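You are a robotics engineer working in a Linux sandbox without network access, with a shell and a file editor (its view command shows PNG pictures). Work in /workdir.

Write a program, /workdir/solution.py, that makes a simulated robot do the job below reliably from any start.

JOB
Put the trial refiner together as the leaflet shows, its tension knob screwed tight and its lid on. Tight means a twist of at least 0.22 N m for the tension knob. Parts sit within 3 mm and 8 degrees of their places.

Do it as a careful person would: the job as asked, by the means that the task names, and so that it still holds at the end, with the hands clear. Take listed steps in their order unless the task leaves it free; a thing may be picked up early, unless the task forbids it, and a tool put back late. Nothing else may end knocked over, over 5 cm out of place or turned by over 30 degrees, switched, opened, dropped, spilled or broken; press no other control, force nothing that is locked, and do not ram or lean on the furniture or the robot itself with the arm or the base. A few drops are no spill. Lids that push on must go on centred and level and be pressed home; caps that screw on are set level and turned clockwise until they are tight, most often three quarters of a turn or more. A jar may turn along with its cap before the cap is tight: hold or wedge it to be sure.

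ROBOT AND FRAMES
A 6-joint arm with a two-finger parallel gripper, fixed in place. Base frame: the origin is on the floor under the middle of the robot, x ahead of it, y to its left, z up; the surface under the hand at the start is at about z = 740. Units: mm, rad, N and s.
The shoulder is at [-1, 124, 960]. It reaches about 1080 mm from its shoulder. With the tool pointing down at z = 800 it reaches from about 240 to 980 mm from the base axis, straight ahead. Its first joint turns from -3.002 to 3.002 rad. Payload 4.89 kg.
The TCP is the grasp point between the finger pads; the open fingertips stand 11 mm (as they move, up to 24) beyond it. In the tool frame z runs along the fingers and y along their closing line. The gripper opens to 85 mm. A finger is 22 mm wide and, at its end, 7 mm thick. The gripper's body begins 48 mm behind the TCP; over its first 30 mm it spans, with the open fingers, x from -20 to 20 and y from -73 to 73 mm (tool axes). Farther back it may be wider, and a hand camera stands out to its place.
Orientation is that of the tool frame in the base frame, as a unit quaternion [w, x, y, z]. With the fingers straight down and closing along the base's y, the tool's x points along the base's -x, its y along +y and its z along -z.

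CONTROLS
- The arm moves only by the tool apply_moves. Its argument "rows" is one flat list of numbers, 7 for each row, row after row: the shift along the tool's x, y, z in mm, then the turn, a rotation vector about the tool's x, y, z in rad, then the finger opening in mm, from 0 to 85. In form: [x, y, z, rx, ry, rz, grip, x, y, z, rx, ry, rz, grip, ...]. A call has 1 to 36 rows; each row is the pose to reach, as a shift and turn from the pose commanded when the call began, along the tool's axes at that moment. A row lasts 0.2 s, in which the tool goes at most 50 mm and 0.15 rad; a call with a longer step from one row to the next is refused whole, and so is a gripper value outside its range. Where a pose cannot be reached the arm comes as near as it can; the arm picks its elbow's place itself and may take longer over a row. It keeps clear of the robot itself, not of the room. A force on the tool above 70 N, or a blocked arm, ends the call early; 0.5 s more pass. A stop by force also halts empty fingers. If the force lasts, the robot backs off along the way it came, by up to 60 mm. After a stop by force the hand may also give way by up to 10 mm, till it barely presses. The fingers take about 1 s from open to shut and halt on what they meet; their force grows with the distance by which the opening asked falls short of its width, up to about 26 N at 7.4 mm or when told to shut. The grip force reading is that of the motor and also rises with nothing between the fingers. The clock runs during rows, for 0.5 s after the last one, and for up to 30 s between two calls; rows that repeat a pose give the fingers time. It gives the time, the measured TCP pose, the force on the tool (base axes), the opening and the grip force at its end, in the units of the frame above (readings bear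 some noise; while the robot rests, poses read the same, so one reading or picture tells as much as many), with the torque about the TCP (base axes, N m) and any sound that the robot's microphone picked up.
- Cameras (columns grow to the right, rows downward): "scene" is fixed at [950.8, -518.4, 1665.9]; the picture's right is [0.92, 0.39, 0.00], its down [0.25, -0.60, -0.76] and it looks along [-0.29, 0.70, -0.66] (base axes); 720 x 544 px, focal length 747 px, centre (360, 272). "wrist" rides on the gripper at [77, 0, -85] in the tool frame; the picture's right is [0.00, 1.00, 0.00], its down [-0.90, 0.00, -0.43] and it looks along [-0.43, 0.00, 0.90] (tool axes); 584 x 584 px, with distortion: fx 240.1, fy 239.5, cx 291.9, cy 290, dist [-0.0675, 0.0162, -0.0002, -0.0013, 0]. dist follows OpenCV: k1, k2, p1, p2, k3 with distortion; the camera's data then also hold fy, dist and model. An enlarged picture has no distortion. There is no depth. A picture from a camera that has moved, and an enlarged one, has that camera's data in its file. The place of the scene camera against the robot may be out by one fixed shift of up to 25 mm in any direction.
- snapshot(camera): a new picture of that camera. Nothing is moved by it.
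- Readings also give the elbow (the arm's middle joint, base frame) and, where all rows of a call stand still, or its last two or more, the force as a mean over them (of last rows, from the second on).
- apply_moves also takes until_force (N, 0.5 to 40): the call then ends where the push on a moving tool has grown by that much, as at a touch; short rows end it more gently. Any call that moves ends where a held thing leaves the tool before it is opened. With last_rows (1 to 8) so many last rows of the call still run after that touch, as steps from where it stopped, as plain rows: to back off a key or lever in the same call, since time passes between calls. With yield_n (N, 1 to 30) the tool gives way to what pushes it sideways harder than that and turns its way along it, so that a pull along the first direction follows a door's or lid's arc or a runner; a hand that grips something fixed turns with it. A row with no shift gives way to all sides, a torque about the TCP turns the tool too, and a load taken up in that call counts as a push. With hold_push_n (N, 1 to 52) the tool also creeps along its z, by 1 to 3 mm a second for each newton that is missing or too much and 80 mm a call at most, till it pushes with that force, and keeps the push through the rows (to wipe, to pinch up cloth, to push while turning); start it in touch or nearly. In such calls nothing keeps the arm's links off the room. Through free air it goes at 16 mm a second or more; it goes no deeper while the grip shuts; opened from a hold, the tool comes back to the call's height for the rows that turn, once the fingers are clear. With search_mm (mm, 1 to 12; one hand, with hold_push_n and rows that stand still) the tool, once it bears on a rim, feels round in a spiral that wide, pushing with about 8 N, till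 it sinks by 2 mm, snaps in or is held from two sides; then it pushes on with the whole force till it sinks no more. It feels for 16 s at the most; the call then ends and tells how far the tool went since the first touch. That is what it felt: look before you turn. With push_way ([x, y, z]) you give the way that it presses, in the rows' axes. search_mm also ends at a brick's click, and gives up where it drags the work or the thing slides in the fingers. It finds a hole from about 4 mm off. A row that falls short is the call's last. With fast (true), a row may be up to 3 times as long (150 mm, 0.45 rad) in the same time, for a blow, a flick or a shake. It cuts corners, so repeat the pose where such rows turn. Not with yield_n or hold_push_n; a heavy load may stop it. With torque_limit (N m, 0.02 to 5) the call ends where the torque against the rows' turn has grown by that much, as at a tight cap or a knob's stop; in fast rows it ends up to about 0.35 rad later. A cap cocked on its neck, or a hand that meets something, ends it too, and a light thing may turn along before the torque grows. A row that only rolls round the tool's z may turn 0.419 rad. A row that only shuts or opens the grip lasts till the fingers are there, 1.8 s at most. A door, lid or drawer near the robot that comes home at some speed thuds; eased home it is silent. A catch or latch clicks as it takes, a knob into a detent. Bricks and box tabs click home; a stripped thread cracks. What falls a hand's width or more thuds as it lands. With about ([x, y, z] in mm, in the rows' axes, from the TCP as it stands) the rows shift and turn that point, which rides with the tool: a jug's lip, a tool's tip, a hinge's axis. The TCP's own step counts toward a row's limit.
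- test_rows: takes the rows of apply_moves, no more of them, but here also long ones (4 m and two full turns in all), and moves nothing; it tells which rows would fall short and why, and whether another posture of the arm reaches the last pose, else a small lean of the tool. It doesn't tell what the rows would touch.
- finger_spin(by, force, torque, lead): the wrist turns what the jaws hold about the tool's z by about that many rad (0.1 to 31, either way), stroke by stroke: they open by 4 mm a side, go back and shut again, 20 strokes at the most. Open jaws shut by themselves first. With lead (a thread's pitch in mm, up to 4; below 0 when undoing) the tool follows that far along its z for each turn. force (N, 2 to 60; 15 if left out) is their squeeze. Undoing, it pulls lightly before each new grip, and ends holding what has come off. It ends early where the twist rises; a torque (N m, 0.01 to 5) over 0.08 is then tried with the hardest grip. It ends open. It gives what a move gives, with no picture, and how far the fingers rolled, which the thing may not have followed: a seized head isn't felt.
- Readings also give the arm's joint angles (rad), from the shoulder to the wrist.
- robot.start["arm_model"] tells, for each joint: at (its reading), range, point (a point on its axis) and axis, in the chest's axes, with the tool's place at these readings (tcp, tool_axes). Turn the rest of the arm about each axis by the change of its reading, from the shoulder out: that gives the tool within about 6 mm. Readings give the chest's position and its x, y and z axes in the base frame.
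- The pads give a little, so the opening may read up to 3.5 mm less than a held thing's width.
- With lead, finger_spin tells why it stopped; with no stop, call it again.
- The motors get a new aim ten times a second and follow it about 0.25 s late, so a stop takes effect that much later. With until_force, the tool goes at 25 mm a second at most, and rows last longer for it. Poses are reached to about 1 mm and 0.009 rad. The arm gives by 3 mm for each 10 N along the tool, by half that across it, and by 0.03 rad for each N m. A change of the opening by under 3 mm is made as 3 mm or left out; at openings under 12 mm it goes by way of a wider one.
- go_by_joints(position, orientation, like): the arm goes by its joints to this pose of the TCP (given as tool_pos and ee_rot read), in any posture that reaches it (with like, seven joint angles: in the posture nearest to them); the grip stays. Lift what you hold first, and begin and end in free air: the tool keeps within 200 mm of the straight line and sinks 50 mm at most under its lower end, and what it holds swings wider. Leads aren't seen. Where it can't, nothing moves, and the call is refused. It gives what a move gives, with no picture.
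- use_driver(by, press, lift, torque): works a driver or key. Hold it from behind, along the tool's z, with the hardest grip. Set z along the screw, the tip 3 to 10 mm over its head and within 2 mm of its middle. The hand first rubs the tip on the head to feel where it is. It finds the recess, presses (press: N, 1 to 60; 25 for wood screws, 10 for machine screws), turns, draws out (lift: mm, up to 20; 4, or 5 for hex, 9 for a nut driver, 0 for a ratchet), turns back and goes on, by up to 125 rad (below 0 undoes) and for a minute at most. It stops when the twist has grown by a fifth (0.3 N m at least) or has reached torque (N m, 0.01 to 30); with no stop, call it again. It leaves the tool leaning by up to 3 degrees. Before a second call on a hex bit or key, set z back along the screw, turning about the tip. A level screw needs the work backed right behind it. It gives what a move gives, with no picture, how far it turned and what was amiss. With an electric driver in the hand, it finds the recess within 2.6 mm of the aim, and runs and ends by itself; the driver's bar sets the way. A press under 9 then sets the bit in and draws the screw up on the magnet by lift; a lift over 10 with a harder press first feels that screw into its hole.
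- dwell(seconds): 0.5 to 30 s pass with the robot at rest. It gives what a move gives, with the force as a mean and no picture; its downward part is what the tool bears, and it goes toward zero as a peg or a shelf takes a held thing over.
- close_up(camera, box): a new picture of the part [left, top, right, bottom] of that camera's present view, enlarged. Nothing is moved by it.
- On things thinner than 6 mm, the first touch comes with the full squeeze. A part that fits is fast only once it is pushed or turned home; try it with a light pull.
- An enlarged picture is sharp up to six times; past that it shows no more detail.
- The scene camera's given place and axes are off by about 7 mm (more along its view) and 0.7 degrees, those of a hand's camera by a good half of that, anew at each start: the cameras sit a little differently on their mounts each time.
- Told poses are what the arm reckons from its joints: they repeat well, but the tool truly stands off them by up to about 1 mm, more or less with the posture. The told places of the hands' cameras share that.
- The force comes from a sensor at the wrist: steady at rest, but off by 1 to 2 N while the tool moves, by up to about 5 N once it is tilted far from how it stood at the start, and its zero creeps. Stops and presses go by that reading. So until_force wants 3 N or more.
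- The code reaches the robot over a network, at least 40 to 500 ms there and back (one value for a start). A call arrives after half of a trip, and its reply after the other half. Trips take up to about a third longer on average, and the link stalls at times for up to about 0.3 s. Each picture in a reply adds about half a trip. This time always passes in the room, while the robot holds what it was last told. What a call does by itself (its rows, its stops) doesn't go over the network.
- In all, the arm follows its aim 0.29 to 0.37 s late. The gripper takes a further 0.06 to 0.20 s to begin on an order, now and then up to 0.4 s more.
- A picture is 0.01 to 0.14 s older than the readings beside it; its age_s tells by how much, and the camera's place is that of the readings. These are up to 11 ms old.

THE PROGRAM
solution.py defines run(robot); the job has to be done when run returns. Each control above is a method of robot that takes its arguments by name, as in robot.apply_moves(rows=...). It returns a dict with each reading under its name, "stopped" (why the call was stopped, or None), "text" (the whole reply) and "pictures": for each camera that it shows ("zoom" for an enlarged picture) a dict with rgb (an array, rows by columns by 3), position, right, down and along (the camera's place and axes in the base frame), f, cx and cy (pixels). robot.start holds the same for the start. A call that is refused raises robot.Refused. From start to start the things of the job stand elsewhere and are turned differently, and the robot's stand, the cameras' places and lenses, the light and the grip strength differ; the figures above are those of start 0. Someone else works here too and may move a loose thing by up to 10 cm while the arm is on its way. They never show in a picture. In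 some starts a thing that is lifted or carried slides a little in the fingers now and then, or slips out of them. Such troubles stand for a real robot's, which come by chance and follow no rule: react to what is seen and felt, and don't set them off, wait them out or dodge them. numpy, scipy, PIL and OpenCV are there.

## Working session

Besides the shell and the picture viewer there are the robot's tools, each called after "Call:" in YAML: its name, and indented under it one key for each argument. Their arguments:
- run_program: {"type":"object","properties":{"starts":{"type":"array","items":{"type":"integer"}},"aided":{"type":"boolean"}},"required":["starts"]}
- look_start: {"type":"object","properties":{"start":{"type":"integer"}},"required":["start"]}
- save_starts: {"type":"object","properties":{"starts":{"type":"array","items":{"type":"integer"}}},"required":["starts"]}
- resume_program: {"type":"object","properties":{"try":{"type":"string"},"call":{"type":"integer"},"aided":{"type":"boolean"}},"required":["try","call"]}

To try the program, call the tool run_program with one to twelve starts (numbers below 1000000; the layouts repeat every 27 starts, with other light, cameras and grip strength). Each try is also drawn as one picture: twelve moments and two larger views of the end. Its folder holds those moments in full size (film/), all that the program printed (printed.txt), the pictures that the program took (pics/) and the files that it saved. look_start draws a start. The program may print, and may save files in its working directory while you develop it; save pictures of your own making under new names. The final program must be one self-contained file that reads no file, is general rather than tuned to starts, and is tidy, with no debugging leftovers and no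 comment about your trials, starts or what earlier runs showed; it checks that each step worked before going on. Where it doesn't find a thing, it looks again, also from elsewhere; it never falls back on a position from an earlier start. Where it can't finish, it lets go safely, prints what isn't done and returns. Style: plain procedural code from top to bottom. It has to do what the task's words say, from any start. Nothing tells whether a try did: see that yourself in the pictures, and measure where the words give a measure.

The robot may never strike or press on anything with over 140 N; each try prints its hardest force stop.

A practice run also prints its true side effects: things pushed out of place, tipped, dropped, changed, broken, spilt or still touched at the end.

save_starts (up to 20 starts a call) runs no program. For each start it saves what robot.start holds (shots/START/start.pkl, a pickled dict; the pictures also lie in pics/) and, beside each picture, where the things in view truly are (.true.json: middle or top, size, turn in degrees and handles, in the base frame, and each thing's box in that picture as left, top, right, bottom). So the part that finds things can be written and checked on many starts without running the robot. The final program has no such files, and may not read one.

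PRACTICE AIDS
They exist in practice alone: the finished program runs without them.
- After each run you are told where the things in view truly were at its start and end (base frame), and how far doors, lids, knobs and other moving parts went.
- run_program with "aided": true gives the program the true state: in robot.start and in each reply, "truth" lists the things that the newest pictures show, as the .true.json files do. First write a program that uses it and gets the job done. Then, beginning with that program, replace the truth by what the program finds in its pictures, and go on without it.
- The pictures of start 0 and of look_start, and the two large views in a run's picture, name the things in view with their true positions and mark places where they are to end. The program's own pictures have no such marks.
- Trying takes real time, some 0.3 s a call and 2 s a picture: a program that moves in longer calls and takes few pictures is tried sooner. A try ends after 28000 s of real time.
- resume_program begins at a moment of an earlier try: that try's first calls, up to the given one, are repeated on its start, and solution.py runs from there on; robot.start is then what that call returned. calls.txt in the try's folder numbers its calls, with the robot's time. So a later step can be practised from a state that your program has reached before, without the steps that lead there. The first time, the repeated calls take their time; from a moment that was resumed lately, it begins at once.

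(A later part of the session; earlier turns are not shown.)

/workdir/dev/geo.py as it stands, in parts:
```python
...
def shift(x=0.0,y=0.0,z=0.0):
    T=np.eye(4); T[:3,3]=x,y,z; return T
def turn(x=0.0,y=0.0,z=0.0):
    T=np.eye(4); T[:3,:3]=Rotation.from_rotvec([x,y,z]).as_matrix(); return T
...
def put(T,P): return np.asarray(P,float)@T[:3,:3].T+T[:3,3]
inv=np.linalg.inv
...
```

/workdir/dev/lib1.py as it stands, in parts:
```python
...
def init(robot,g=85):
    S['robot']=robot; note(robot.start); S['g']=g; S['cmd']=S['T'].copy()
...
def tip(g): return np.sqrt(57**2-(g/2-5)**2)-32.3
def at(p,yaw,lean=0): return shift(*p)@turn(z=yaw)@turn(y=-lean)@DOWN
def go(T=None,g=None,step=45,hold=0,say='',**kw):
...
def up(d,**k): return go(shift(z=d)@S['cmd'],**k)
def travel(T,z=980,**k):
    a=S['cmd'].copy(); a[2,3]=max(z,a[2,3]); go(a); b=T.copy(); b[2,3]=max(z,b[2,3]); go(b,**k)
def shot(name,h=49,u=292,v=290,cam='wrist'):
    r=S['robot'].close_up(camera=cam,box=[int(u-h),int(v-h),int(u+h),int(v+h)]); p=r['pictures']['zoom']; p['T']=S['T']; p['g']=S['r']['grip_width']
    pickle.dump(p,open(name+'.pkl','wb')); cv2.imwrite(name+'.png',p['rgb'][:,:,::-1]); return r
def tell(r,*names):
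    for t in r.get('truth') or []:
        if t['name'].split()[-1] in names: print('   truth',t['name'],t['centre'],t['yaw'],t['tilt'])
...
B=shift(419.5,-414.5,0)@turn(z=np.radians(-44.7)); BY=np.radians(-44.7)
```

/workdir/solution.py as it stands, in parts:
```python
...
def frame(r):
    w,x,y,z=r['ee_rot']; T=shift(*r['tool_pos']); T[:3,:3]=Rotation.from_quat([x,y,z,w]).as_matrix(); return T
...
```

Call:
resume_program:
  try: "010_start1"
  call: 55
  aided: true

```text
start 1: the program ran to its end; ended at 103 s after 17 calls; force stops 0; side effects: none; picture: runs/011_start1/film.png
truly, at the start (base frame, mm): trial refiner base middle [418.0, -414.0, 829.0], turned -44.0 degrees; refiner drum middle [517.0, -173.0, 778.0], turned -130.0 degrees; spindle seal middle [607.0, 38.0, 743.0], turned -89.0 degrees; stone carrier middle [174.0, -456.0, 749.0], turned -135.0 degrees; granite roller middle [393.0, -685.0, 770.0], turned 111.0 degrees; drum wiper middle [86.0, -633.0, 746.0], turned -44.0 degrees; granite roller middle [269.0, -825.0, 770.0], turned 171.0 degrees; drum wiper middle [56.0, -558.0, 746.0], turned 109.0 degrees; pressure block middle [60.0, -708.0, 747.0], turned 6.0 degrees; tension spring middle [752.0, -234.0, 753.0], turned -94.0 degrees; spring collar middle [94.0, -792.0, 744.0], turned 24.0 degrees; drum lid middle [647.0, -343.0, 754.0], turned -135.0 degrees; tension knob middle [789.0, -400.0, 755.0], turned 98.0 degrees; leaflet middle [626.0, -671.0, 873.0], turned -137.0 degrees
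truly, at the end (base frame, mm): trial refiner base middle [418.0, -414.0, 829.0], turned -44.0 degrees; refiner drum middle [419.0, -414.0, 848.0], turned -129.0 degrees; spindle seal middle [419.0, -414.0, 835.0], turned -92.0 degrees; stone carrier middle [419.0, -414.0, 847.0], turned -44.0 degrees; granite roller middle [393.0, -685.0, 770.0], turned 111.0 degrees; drum wiper middle [86.0, -633.0, 746.0], turned -44.0 degrees; granite roller middle [269.0, -825.0, 770.0], turned 171.0 degrees; drum wiper middle [56.0, -558.0, 746.0], turned 109.0 degrees; pressure block middle [60.0, -708.0, 747.0], turned 6.0 degrees; tension spring middle [752.0, -234.0, 753.0], turned -94.0 degrees; spring collar middle [94.0, -792.0, 744.0], turned 24.0 degrees; drum lid middle [647.0, -343.0, 754.0], turned -135.0 degrees; tension knob middle [789.0, -400.0, 755.0], turned 98.0 degrees; leaflet middle [626.0, -671.0, 873.0], turned -137.0 degrees; draining board middle [262.0, -672.0, 752.0], turned -135.0 degrees
   truth spindle seal [419.0, -414.0, 836.0] -92.0 3
   truth stone carrier [419.0, -413.0, 848.0] -44.0 3
   truth spindle seal [419.0, -414.0, 836.0] -92.0 3
   truth stone carrier [419.0, -413.0, 848.0] -44.0 3
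above off [ 0.1  0.6 -0.7] z 889.0 F [0.0, -0.4, 0.1] [0.06, 0.0, 0.02] g 12.0 0.2 []
touch off [ 0.4 -0.3  5.5] z 881.2 F [0.2, -0.4, 0.3] [0.05, 0.03, 0.02] g 12.0 0.2 ["stopped in row 7: the force on the tool changed by as much as was asked; the commanded pose now lies on the row's line, as far along as the tool got"]
   truth spindle seal [419.0, -414.0, 835.0] -92.0 2
   truth stone carrier [419.0, -414.0, 847.0] -44.0 2
push10 off [-0.4  0.1 -0.8] z 880.4 F [-1.1, 2.3, 11.9] [0.18, 0.1, 0.0] g 12.0 0.0 ['mean force: [-0.93, 1.93, 9.46]']
   truth spindle seal [419.0, -414.0, 835.0] -92.0 0
   truth stone carrier [419.0, -414.0, 847.0] -44.0 0
push20 off [ 0.1 -0.1  0. ] z 880.4 F [-1.7, 3.7, 19.0] [0.25, 0.15, 0.04] g 12.0 0.0 ['mean force: [-1.72, 3.82, 18.93]']
   truth spindle seal [419.0, -414.0, 835.0] -92.0 0
   truth stone carrier [419.0, -414.0, 847.0] -44.0 0
push30 off [-0.1 -0.1 -0.1] z 880.3 F [-2.6, 5.6, 28.8] [0.33, 0.19, 0.01] g 12.0 0.5 ['mean force: [-2.69, 5.7, 28.66]']
   truth spindle seal [419.0, -414.0, 835.0] -92.0 0
   truth stone carrier [419.0, -414.0, 847.0] -44.0 0
push45 off [ 0.   0.  -0.1] z 880.2 F [-3.6, 6.4, 44.4] [0.43, 0.24, 0.02] g 12.3 1.5 ['mean force: [-3.6, 6.75, 43.06]']
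   truth spindle seal [419.0, -414.0, 835.0] -92.0 0
   truth stone carrier [419.0, -414.0, 847.0] -44.0 0
   truth spindle seal [419.0, -414.0, 835.0] -92.0 0
   truth stone carrier [419.0, -414.0, 847.0] -44.0 0
```

```bash
cd /workdir
cat > dev/e8.py <<'E'
def run(robot):
    init(robot,12)
    for i,(x,y,a,s) in enumerate(((270.1,-825.3,np.radians(171-180),1),(393.3,-685.3,np.radians(111-180),-1))):
        G=at([x,y,770-3+tip(60)],a); travel(G,1000,g=80); go(shift(z=45)@G); go(G,step=12,say='at roller')
        go(g=0,hold=5,say='grip'); up(30,hold=2,say='lift'); tell(shot(f'r{i}a',120,292,350),'roller')
        P=put(B,[45*s,0,0]); T=at([*P[:2],900-3+tip(60)],BY); travel(T,1010); go(T,step=20,say='over'); tell(shot(f'r{i}b',120,292,350),'roller')
        go(shift(z=-42)@T,step=5,until_force=5,say='down'); tell(shot(f'r{i}c',120,292,350),'roller','carrier')
        go(g=68,hold=4,say='open'); up(80); tell(shot(f'r{i}d',120,292,310),'roller','carrier')
    for i,(x,y,a,s) in enumerate(((56.3,-557.7,np.radians(109),1),)):
        W=shift(x,y,746.2)@turn(z=a)@turn(y=np.radians(81))
        L=np.radians(45)
        h=put(W,[0,0,14]); G=at([h[0],h[1],748.5],a,-L)@shift(x=5,z=-tip(37)+3)
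        print('low corner',put(G,[[-11,0,tip(37)],[11,0,tip(37)]]))
        travel(G,1000,g=50); go(shift(z=35)@G); go(G,step=8,until_force=5,say='at wiper')
        go(g=0,hold=5,say='grip'); up(30,hold=2,say='lift'); tell(shot(f'w{i}a',120,292,330),'wiper')
        H=inv(G)@W
        Wt=B@shift(0,59.3*s,848)@turn(z=0)
        for k in (0,np.pi):
            T=Wt@turn(z=k)@inv(H)
            if T[:2,2]@T[:2,3]>0: break
        print(T.round(2))
        up(200); go(shift(z=120)@T); go(shift(z=42)@T,step=20,say='over'); tell(shot(f'w{i}b',120,292,330),'wiper','carrier')
        go(shift(z=16)@T,step=3,until_force=4,say='down'); tell(shot(f'w{i}c',120,292,330),'wiper','carrier')
        go(g=46,hold=4,say='open'); up(60); tell(shot(f'w{i}d',120,292,290),'wiper','carrier')
E
cat dev/geo.py dev/lib1.py dev/e8.py > solution.py
```

```text
(no output)
```

Call:
resume_program:
  try: "011_start1"
  call: 72
  aided: true

```text
start 1: the program ran to its end; ended at 177 s after 48 calls; force stops 0; side effects: none; picture: runs/012_start1/film.png
truly, at the start (base frame, mm): trial refiner base middle [418.0, -414.0, 829.0], turned -44.0 degrees; refiner drum middle [517.0, -173.0, 778.0], turned -130.0 degrees; spindle seal middle [607.0, 38.0, 743.0], turned -89.0 degrees; stone carrier middle [174.0, -456.0, 749.0], turned -135.0 degrees; granite roller middle [393.0, -685.0, 770.0], turned 111.0 degrees; drum wiper middle [86.0, -633.0, 746.0], turned -44.0 degrees; granite roller middle [269.0, -825.0, 770.0], turned 171.0 degrees; drum wiper middle [56.0, -558.0, 746.0], turned 109.0 degrees; pressure block middle [60.0, -708.0, 747.0], turned 6.0 degrees; tension spring middle [752.0, -234.0, 753.0], turned -94.0 degrees; spring collar middle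 [94.0, -792.0, 744.0], turned 24.0 degrees; drum lid middle [647.0, -343.0, 754.0], turned -135.0 degrees; tension knob middle [789.0, -400.0, 755.0], turned 98.0 degrees; leaflet middle [626.0, -671.0, 873.0], turned -137.0 degrees
truly, at the end (base frame, mm): trial refiner base middle [418.0, -414.0, 829.0], turned -44.0 degrees; refiner drum middle [419.0, -414.0, 848.0], turned -129.0 degrees; spindle seal middle [419.0, -414.0, 835.0], turned -92.0 degrees; stone carrier middle [418.0, -414.0, 847.0], turned -44.0 degrees; granite roller middle [386.0, -384.0, 850.0], turned 135.0 degrees; drum wiper middle [86.0, -633.0, 746.0], turned -44.0 degrees; granite roller middle [449.0, -445.0, 850.0], turned 135.0 degrees; drum wiper middle [56.0, -558.0, 746.0], turned 109.0 degrees; pressure block middle [60.0, -708.0, 747.0], turned 6.0 degrees; spring collar middle [94.0, -792.0, 744.0], turned 24.0 degrees; drum lid middle [647.0, -343.0, 754.0], turned -135.0 degrees; tension knob middle [789.0, -400.0, 755.0], turned 98.0 degrees; leaflet middle [626.0, -671.0, 873.0], turned -137.0 degrees; draining board middle [262.0, -672.0, 752.0], turned -135.0 degrees
lift off [ 0.6 -0.2 -0.2] z 815.7 F [0.2, -0.2, -3.0] [0.04, 0.04, 0.01] g 60.1 35.5 ['mean force: [0.12, 0.01, -2.48]']
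   truth granite roller [394.0, -685.0, 800.0] 111.0 1
   truth granite roller [449.0, -444.0, 850.0] 136.0 1
over off [ 0.2 -0.3 -0. ] z 915.9 F [0.0, -0.3, -2.8] [0.07, -0.01, 0.02] g 60.1 35.3 []
   truth granite roller [388.0, -383.0, 900.0] 135.0 1
   truth granite roller [449.0, -444.0, 850.0] 136.0 1
down off [ 0.4 -0.1  1.1] z 875.0 F [-0.4, -0.4, -0.9] [0.1, 0.03, 0.01] g 60.1 35.4 []
   truth stone carrier [419.0, -414.0, 847.0] -45.0 1
   truth granite roller [388.0, -383.0, 859.0] 135.0 1
   truth granite roller [449.0, -445.0, 850.0] 135.0 2
open off [ 0.4 -0.5  0.1] z 874.0 F [0.1, -0.6, 0.3] [0.1, 0.02, 0.01] g 68.4 0.1 ['mean force: [0.11, -0.46, 0.19]']
   truth stone carrier [418.0, -414.0, 847.0] -44.0 0
   truth granite roller [386.0, -384.0, 850.0] 135.0 5
   truth granite roller [449.0, -445.0, 850.0] 135.0 3
low corner [[  51.10752747 -542.61996479  742.13603897]
 [  56.17217936 -557.32878191  757.69238816]]
at wiper off [117.7  43.5   5.4] z 771.6 F [-0.4, -0.8, 0.1] [0.13, -0.1, 0.02] g 50.4 0.1 []
grip off [117.6  43.4   5.4] z 771.6 F [-0.1, -0.7, 0.2] [0.13, -0.08, 0.0] g 0.0 28.4 ['mean force: [-0.16, -0.68, 0.25]']
lift off [111.7  41.8   4.9] z 801.1 F [0.3, -0.9, -0.2] [0.13, -0.04, -0.04] g 0.0 28.0 ['mean force: [0.26, -0.7, -0.22]']
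   truth drum wiper [86.0, -633.0, 746.0] -44.0 81
   truth drum wiper [56.0, -558.0, 746.0] 109.0 81
[[-5.8000e-01  7.0000e-01  4.2000e-01  4.4987e+02]
 [ 5.7000e-01  7.1000e-01 -4.1000e-01 -3.6113e+02]
 [-5.9000e-01  0.0000e+00 -8.1000e-01  8.7532e+02]
 [ 0.0000e+00  0.0000e+00  0.0000e+00  1.0000e+00]]
over off [ 112.  -187.3   87. ] z 1004.3 F [0.4, -1.0, -0.2] [0.16, -0.03, 0.05] g 0.0 27.5 []
   truth stone carrier [418.0, -414.0, 847.0] -44.0 0
   truth drum wiper [86.0, -633.0, 746.0] -44.0 81
   truth drum wiper [56.0, -558.0, 746.0] 109.0 81
down off [ 116.8 -186.1   87.4] z 978.7 F [0.0, -0.9, -0.7] [0.12, -0.09, 0.08] g 0.0 27.5 []
   truth stone carrier [418.0, -414.0, 847.0] -44.0 0
   truth drum wiper [86.0, -633.0, 746.0] -44.0 81
   truth drum wiper [56.0, -558.0, 746.0] 109.0 81
open off [ 116.7 -186.1   87.7] z 979.0 F [0.3, -1.0, -0.6] [0.13, -0.05, 0.06] g 46.0 0.1 ['mean force: [0.13, -0.8, -0.63]']
   truth stone carrier [418.0, -414.0, 847.0] -44.0 0
   truth drum wiper [86.0, -633.0, 746.0] -44.0 81
   truth drum wiper [56.0, -558.0, 746.0] 109.0 81
```

```bash
cd /workdir
cat > dev/p1_geometry.py <<'E'
"""Put the trial refiner together: drum, seal, carrier, rollers, wipers, block, spring, collar, knob, lid.

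Poses are 4 x 4 matrices in the base frame, lengths are in mm. Each part has a model of boxes and
tubes, which serves both to measure it in the hand camera's pictures and to keep the hand clear of it.
"""
import cv2
import numpy as np
from numpy.linalg import inv, norm
from scipy.spatial.transform import Rotation

S = {}          # the robot, its last readings and what is known of the work place


class Trouble(Exception):
    """A step that cannot be finished."""


# ---------------------------------------------------------------- poses and shapes

def shift(x=0.0, y=0.0, z=0.0):
    pose = np.eye(4)
    pose[:3, 3] = x, y, z
    return pose


def turn(x=0.0, y=0.0, z=0.0):
    pose = np.eye(4)
    pose[:3, :3] = Rotation.from_rotvec([x, y, z]).as_matrix()
    return pose


def from_row(row):
    return shift(*row[:3]) @ turn(*row[3:6])


def as_row(pose):
    return np.r_[pose[:3, 3], Rotation.from_matrix(pose[:3, :3]).as_rotvec()]


def put(pose, points):
    return np.asarray(points, float) @ pose[:3, :3].T + pose[:3, 3]


def unit(vector):
    return vector / (norm(vector, axis=-1, keepdims=True) + 1e-12)


def heading(vector):
    return np.arctan2(vector[1], vector[0])


def angle(a, b):
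    return np.arccos(np.clip(np.dot(a, b), -1, 1))


def box(x0, x1, y0, y1, z0, z1):
    return 'box', np.array([x0 + x1, y0 + y1, z0 + z1]) / 2, np.abs([x1 - x0, y1 - y0, z1 - z0]) / 2


def tube(radius, bore, z0, z1, lobes=0.0):
    return 'tube', np.array([0, 0, (z0 + z1) / 2]), np.array([radius, bore, (z1 - z0) / 2, lobes])


def distance(shape, points):
    """Signed distance from a shape to points in its frame."""
    best = np.full(points.shape[:-1], 1e3)
    for form, centre, size in shape:
        q = points - centre
        if form == 'box':
            d = np.abs(q) - size
        else:
            r = np.hypot(q[..., 0], q[..., 1])
            outer = size[0] + (size[3] * np.cos(6 * np.arctan2(q[..., 1], q[..., 0])) if size[3] else 0)
            d = np.stack([np.maximum(r - outer, size[1] - r if size[1] else -1e3), np.abs(q[..., 2]) - size[2]], -1)
        best = np.minimum(best, norm(np.maximum(d, 0), axis=-1) + np.minimum(d.max(-1), 0))
    return best


def edges(shape, pitch, eye=None):
    """Middles and spans of short pieces of a shape's edges, with its tubes' outlines as seen from eye."""
    lines = []
    for form, centre, size in shape:
        if form == 'box':
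            for axis in range(3):
                run = np.linspace(-1, 1, max(2, int(2 * size[axis] / pitch)) + 1)
                for a, b in ((-1, -1), (-1, 1), (1, -1), (1, 1)):
                    lines.append(centre + np.roll(np.c_[run, 0 * run + a, 0 * run + b], axis, 1) * size)
            continue
        for radius, lobes in ((size[0], size[3]), (size[1], 0)):
            if radius:
                t = np.linspace(0, 2 * np.pi, max(16, int(2 * np.pi * radius / pitch)) + 1)
                r = radius + lobes * np.cos(6 * t)
                lines += [centre + np.c_[r * np.cos(t), r * np.sin(t), 0 * t + z] for z in (-size[2], size[2])]
        if eye is None:
            sides = np.arange(8) * np.pi / 4
        else:
            spread = np.arccos(min(1, size[0] / (norm(eye[:2]) + 1e-9)))
            sides = [] if size[3] else heading(eye) + np.array([spread, -spread])
        z = np.linspace(-size[2], size[2], max(2, int(2 * size[2] / pitch)) + 1)
        lines += [centre + np.c_[0 * z + size[0] * np.cos(t), 0 * z + size[0] * np.sin(t), z] for t in sides]
    return np.vstack([(l[1:] + l[:-1]) / 2 for l in lines]), np.vstack([l[1:] - l[:-1] for l in lines])


def carrier_shape():
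    shape = []
    for s in (-1, 1):
        shape += [box(-71.7, 71.7, 32.2 * s, 39 * s, -9, 9), box(-8.7, 8.7, 79.5 * s, 84 * s, -9, 9),
                  box(7.5 * s, 14.5 * s, -12, 12, -9, 9), box(-7.5, 7.5, 4.9 * s, 12 * s, -9, 9),
                  box(63.6 * s, 71.7 * s, -5.7, 5.7, -9, -3), box(14.5 * s, 26.6 * s, -5.7, 5.7, -9, -3)]
        for t in (-1, 1):
            shape += [box(2.55 * t, 8.7 * t, 39 * s, 79.5 * s, -9, 9),
                      box(63.6 * s, 71.7 * s, 5.7 * t, 32.2 * t, -9, 8),
                      box(14.5 * s, 26.6 * s, 5.7 * t, 32.2 * t, -9, 8)]
    return shape


def board_shape():
    shape = [box(-135, 135, -55, 55, -4, 4)]
    for s in (-1, 1):
        shape += [box(x + 2.6 * s, x + 7.6 * s, -22, 22, 4, 19.7) for x in (60, 110)]
        shape += [box(x - 20, x + 20, 15.8 * s, 19.8 * s, 4, 7) for x in (-90, -5)]
    return shape


# A part's frame lies in its middle, with z along its bore, its axle or (wiper) towards its head.
# The base's frame lies in the middle of its platter, with x along the spindle's flats.
SHAPES = {
    'base': [box(-100, 100, -100, 100, -68, -12), tube(70, 0, -12, 0), tube(8, 0, 0, 26),
             box(-7.1, 7.1, -4.5, 4.5, 26, 44), tube(4, 0, 44, 108)],
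    'drum': [tube(93, 90.3, -38, 38), tube(90.3, 14, -38, -28), tube(14, 8.5, -38, -16)],
    'seal': [tube(15, 8.7, -3, 3)],
    'carrier': carrier_shape(),
    'roller': [tube(30, 0, -17, 17), tube(8.8, 0, -17.2, 17.2), tube(4.8, 0, -26, 26)],
    'wiper': [box(-7, 7, -18.5, 18.5, 8, 26), box(-2, 2, -18.5, 18.5, -26, 8)],
    'block': [box(-25, 25, -12, 12, -7, 7), tube(4.6, 0, -7.05, 7.05)],
    'spring': [tube(8.7, 5.7, -13, 13)],
    'collar': [tube(13, 4.5, -4, 4)],
    'knob': [tube(17.6, 0, 3.5, 15, 1.15), tube(9, 0, -15, 3.5)],
    'lid': [tube(94, 23.5, -9, -6), tube(27, 23.5, -6, 14)],
    'board': board_shape(),
}


def fingertip(opening):
    """How far the fingertips stand beyond the TCP."""
    return np.sqrt(57 ** 2 - (opening / 2 - 5) ** 2) - 32.3


def hand_shape(opening):
    tip, y = fingertip(opening), opening / 2
    shape = [box(-20, 20, -24, 24, -105, -48), box(-20, 20, -43, 43, -105, -65), tube(40, 0, -290, -105),
             box(-55, -32, -13, 13, -123, -85), box(64, 98, -13, 13, -118, -86)]
    for s in (-1, 1):
        shape += [box(-11, 11, y * s, (y + 7) * s, tip - 37.5, tip),
                  box(-7.5, 7.5, (y + 7) * s, (y + 14) * s, tip - 37.5, tip - 6.5),
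                  box(-15, 15, y * s, (y + 34) * s, tip - 58, tip - 37.5),
                  box(-19, 19, min(y, 20) * s, max(68, y + 34) * s, -100, tip - 58)]
    return shape


def clearance(shape, pose, things):
    """Least distance between a shape at a pose and a list of (shape, pose)."""
    points = put(pose, edges(shape, 7)[0])
    least = 1e3
    for other, place in things:
        near = distance(other, put(inv(place), points)).min()
        if near < 25:
            near = min(near, distance(shape, put(inv(pose) @ place, edges(other, 5)[0])).min())
        least = min(least, near)
    return least

E
cat > dev/p2_motion.py <<'E'

# ---------------------------------------------------------------- the arm

DOWN = turn(y=np.pi)
SHOULDER = np.array([60.0, 0.0, 960.0])
FULL_STRETCH = 808
ROLL_LIMIT = 2.88


def wrist_axes(position, along):
    """The arm's stretch, and the axes of its first two wrist joints, for a TCP and a tool direction."""
    wrist = position - 242 * along - SHOULDER
    swing = heading(wrist) - np.arcsin(min(1, 134 / norm(wrist[:2])))
    side = np.array([-np.sin(swing), np.cos(swing), 0])
    out = unit(np.cross(along, side))
    return norm(wrist - 134 * side - 100 * out), side, out


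def roll_of(pose):
    out = wrist_axes(pose[:3, 3], pose[:3, 2])[2]
    return np.arctan2(np.cross(pose[:3, 0], out) @ pose[:3, 2], -pose[:3, 0] @ out)


def rolled(position, along, roll):
    """The tool pose with this position and direction in which the last joint reads roll."""
    out = wrist_axes(position, along)[2]
    pose = shift(*position)
    pose[:3, :3] = np.c_[-out, np.cross(out, along), along]
    return pose @ turn(z=roll)


def reachable(pose):
    stretch, side, _ = wrist_axes(pose[:3, 3], pose[:3, 2])
    return 250 < stretch < FULL_STRETCH and abs(side @ pose[:3, 2]) < 0.87 and abs(roll_of(pose)) < ROLL_LIMIT


def drawn_in(pose):
    """The pose, brought towards the robot until the arm reaches it."""
    position, along = pose[:3, 3].copy(), pose[:3, 2]
    while wrist_axes(position, along)[0] > FULL_STRETCH - 1:
        position[:2] -= 3 * unit((position - 242 * along - SHOULDER)[:2])
    return rolled(position, along, roll_of(pose))


def between(start, goal, share):
    position = start[:3, 3] + share * (goal[:3, 3] - start[:3, 3])
    along = unit(start[:3, 2] + share * (goal[:3, 2] - start[:3, 2]))
    pose = rolled(position, along, roll_of(start) + share * (roll_of(goal) - roll_of(start)))
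    return drawn_in(pose) if share < 1 else pose


def read(reply):
    w, x, y, z = reply['ee_rot']
    S['tool'] = shift(*reply['tool_pos']) @ turn(*Rotation.from_quat([x, y, z, w]).as_rotvec())
    S['width'] = reply['grip_width']
    S['force'] = np.array(reply.get('mean force', reply['ft_force']))
    S['reply'] = reply
    return reply


def send(poses, **options):
    """Run one call through these tool poses. Returns why it stopped early, or None."""
    rows = [[*as_row(inv(S['aim']) @ pose), S['grip']] for pose in poses]
    reply = read(S['robot'].apply_moves(rows=[float(v) for row in rows for v in row], **options))
    way = unit(poses[-1][:3, 3] - S['aim'][:3, 3])
    error = as_row(inv(poses[-1]) @ S['tool'])
    if 'hold_push_n' in options or norm(error[3:]) > 0.02:
        S['aim'] = S['tool']
    elif reply['stopped']:
        S['aim'] = shift(*way * (way @ (S['tool'] - poses[-1])[:3, 3])) @ poses[-1]
    else:
        S['aim'] = poses[-1] @ from_row(error * (0.25 * way.any() if norm(error[:3]) < 1.5 else 1))
    return reply['stopped']


def move(goal, pace=45, rest=0, **options):
    """Go straight to a pose, by pace mm a row, and stand for rest rows. Returns why it stopped early, or None."""
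    start = S['aim']
    swing = abs(roll_of(goal) - roll_of(start)) + angle(start[:3, 2], goal[:3, 2])
    count = int(max(norm((goal - start)[:3, 3]) / pace, swing / 0.14)) + 1
    while True:
        poses = [between(start, goal, (k + 1) / count) for k in range(count)]
        steps = np.array([as_row(inv(a) @ b) for a, b in zip([start] + poses, poses)])
        if norm(steps[:, :3], axis=1).max() < 48 and norm(steps[:, 3:], axis=1).max() < 0.14:
            break
        count += 1 + count // 8
    poses += [goal] * rest
    while poses:
        batch = 36 if swing < 2 else 18
        stopped = send(poses[:batch], **options)
        if stopped:
            return stopped
        poses = poses[batch:]
    return None


def rise(height, **options):
    return move(shift(z=height) @ S['aim'], **options)


def set_grip(opening):
    S['grip'] = float(np.clip(opening, 0, 85))
    return send([S['aim']] * 4)

E
cat > dev/lib2.py <<'E'
import pickle
def init(robot,g=85):
    S['robot']=robot; read(robot.start); S['grip']=g; S['aim']=S['tool']
def at(p,yaw,lean=0): return shift(*p)@turn(z=yaw)@turn(y=-lean)@DOWN
def say(t=''):
    r=S['reply']
    extra=[l[:150] for l in r['text'].split('\n') if l.split(':')[0] not in ('clock','tool_pos','ee_rot','ft_force','torque','grip_width','finger_force','joint angles','elbow','chest position','chest axes',"joints allow a turn about the tool's z of",'mean force')]
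    print(t,r['tool_pos'],'F',S['force'],r['torque'],'g',r['grip_width'],r['finger_force'],*extra)
def via(T,z=990):
    assert reachable(T),(wrist_axes(T[:3,3],T[:3,2]),roll_of(T))
    a=S['aim'].copy(); a[2,3]=max(z,a[2,3]); move(drawn_in(a)); b=T.copy(); b[2,3]=max(z,b[2,3]); move(drawn_in(b)); move(T,30)
def shot(name,h=49,u=292,v=290,cam='wrist'):
    r=S['robot'].close_up(camera=cam,box=[int(u-h),int(v-h),int(u+h),int(v+h)]); p=r['pictures']['zoom']; p['T']=S['tool']; p['g']=S['width']
    pickle.dump(p,open(name+'.pkl','wb')); cv2.imwrite(name+'.png',p['rgb'][:,:,::-1]); return r
def tell(r,*names):
    print('   truth',*[(t['name'].split()[-1],*map(int,t['centre']),t['yaw'],t['tilt']) for t in r.get('truth') or [] if t['name'].split()[-1] in names])
BY=np.radians(-44.3); B=shift(419.3,-414.3,0)@turn(z=BY)
E
cat > dev/e9.py <<'E'
def run(robot):
    init(robot,68)
    for i,(x,y,a,s) in enumerate(((56.3,-557.7,np.radians(109),1),(86.3,-633,np.radians(-44),-1))):
        W=shift(x,y,746.2)@turn(z=a)@turn(y=np.radians(81))
        L=np.radians(45)
        h=put(W,[0,0,14])
        for G in (at([h[0],h[1],748.5],a,-L)@shift(x=5,z=-fingertip(37)+3),at([h[0],h[1],748.5],a+np.pi,L)@shift(x=-5,z=-fingertip(37)+3)):
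            print('roll',roll_of(G),reachable(G))
        G=at([h[0],h[1],748.5],a,-L)@shift(x=5,z=-fingertip(37)+3)
        if not reachable(G):
            G=at([h[0],h[1],748.5],a)@shift(z=-fingertip(37)+6.5)
            S['grip']=50; via(shift(z=35)@G); move(G,8,until_force=5); set_grip(0); say('grip'); rise(30)
            H=inv(G)@W; a=np.radians(10); W=shift(200,-480,746.2)@turn(z=a)@turn(y=np.radians(81))
            via(shift(z=15)@W@inv(H),830); move(W@inv(H),3,until_force=4); say('put'); set_grip(50); rise(50); tell(shot('p',100),'wiper')
            h=put(W,[0,0,14]); G=at([h[0],h[1],748.5],a,-L)@shift(x=5,z=-fingertip(37)+3)
        S['grip']=50; via(shift(z=35)@G); shot(f'w{i}0',80,292,310); move(G,8,until_force=5); say('at wiper')
        set_grip(0); say('grip'); rise(30,rest=2); say('lift'); tell(shot(f'w{i}a',120,292,330),'wiper')
        H=inv(G)@W
        Wt=B@shift(0,59.3*s,848)
        Ts=[Wt@turn(z=k)@inv(H) for k in (0,np.pi)]; print([(roll_of(T),reachable(T)) for T in Ts])
        T=max([T for T in Ts if reachable(T)],key=lambda T:T[:2,2]@T[:2,3])
        via(shift(z=42)@T,1020); say('over'); tell(shot(f'w{i}b',120,292,330),'wiper','carrier')
        move(shift(z=16)@T,2,until_force=4); say('down'); tell(shot(f'w{i}c',120,292,330),'wiper','carrier')
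        set_grip(46); say('open'); rise(60); tell(shot(f'w{i}d',120,292,290),'wiper','carrier','roller')
E
grep -n close_up runs/012_start1/calls.txt | tail -6 | tr '\n' ';'; cat dev/p1_geometry.py dev/p2_motion.py dev/lib2.py dev/e9.py > solution.py
```

```text
101:101 145.6 s close_up;104:104 148.8 s close_up;111:111 162.2 s close_up;115:115 170.4 s close_up;117:117 173.1 s close_up;120:120 176.9 s close_up;
```

```bash
cd /workdir; ls; ls dev runs
```

```text
dev
pics
runs
shots
solution.py
start0
tab.py
dev:
e1.py
e2.py
e3.py
e4.py
e5.py
e6.py
e7.py
e8.py
e9.py
geo.py
gview.py
lib0.py
lib1.py
lib2.py
meas.py
meas2.py
mont.py
p1_geometry.py
p2_motion.py

runs:
003_start4
004_start11
005_start1
006_start1
007_start7
008_start7
009_start1
010_start1
011_start1
012_start1
```

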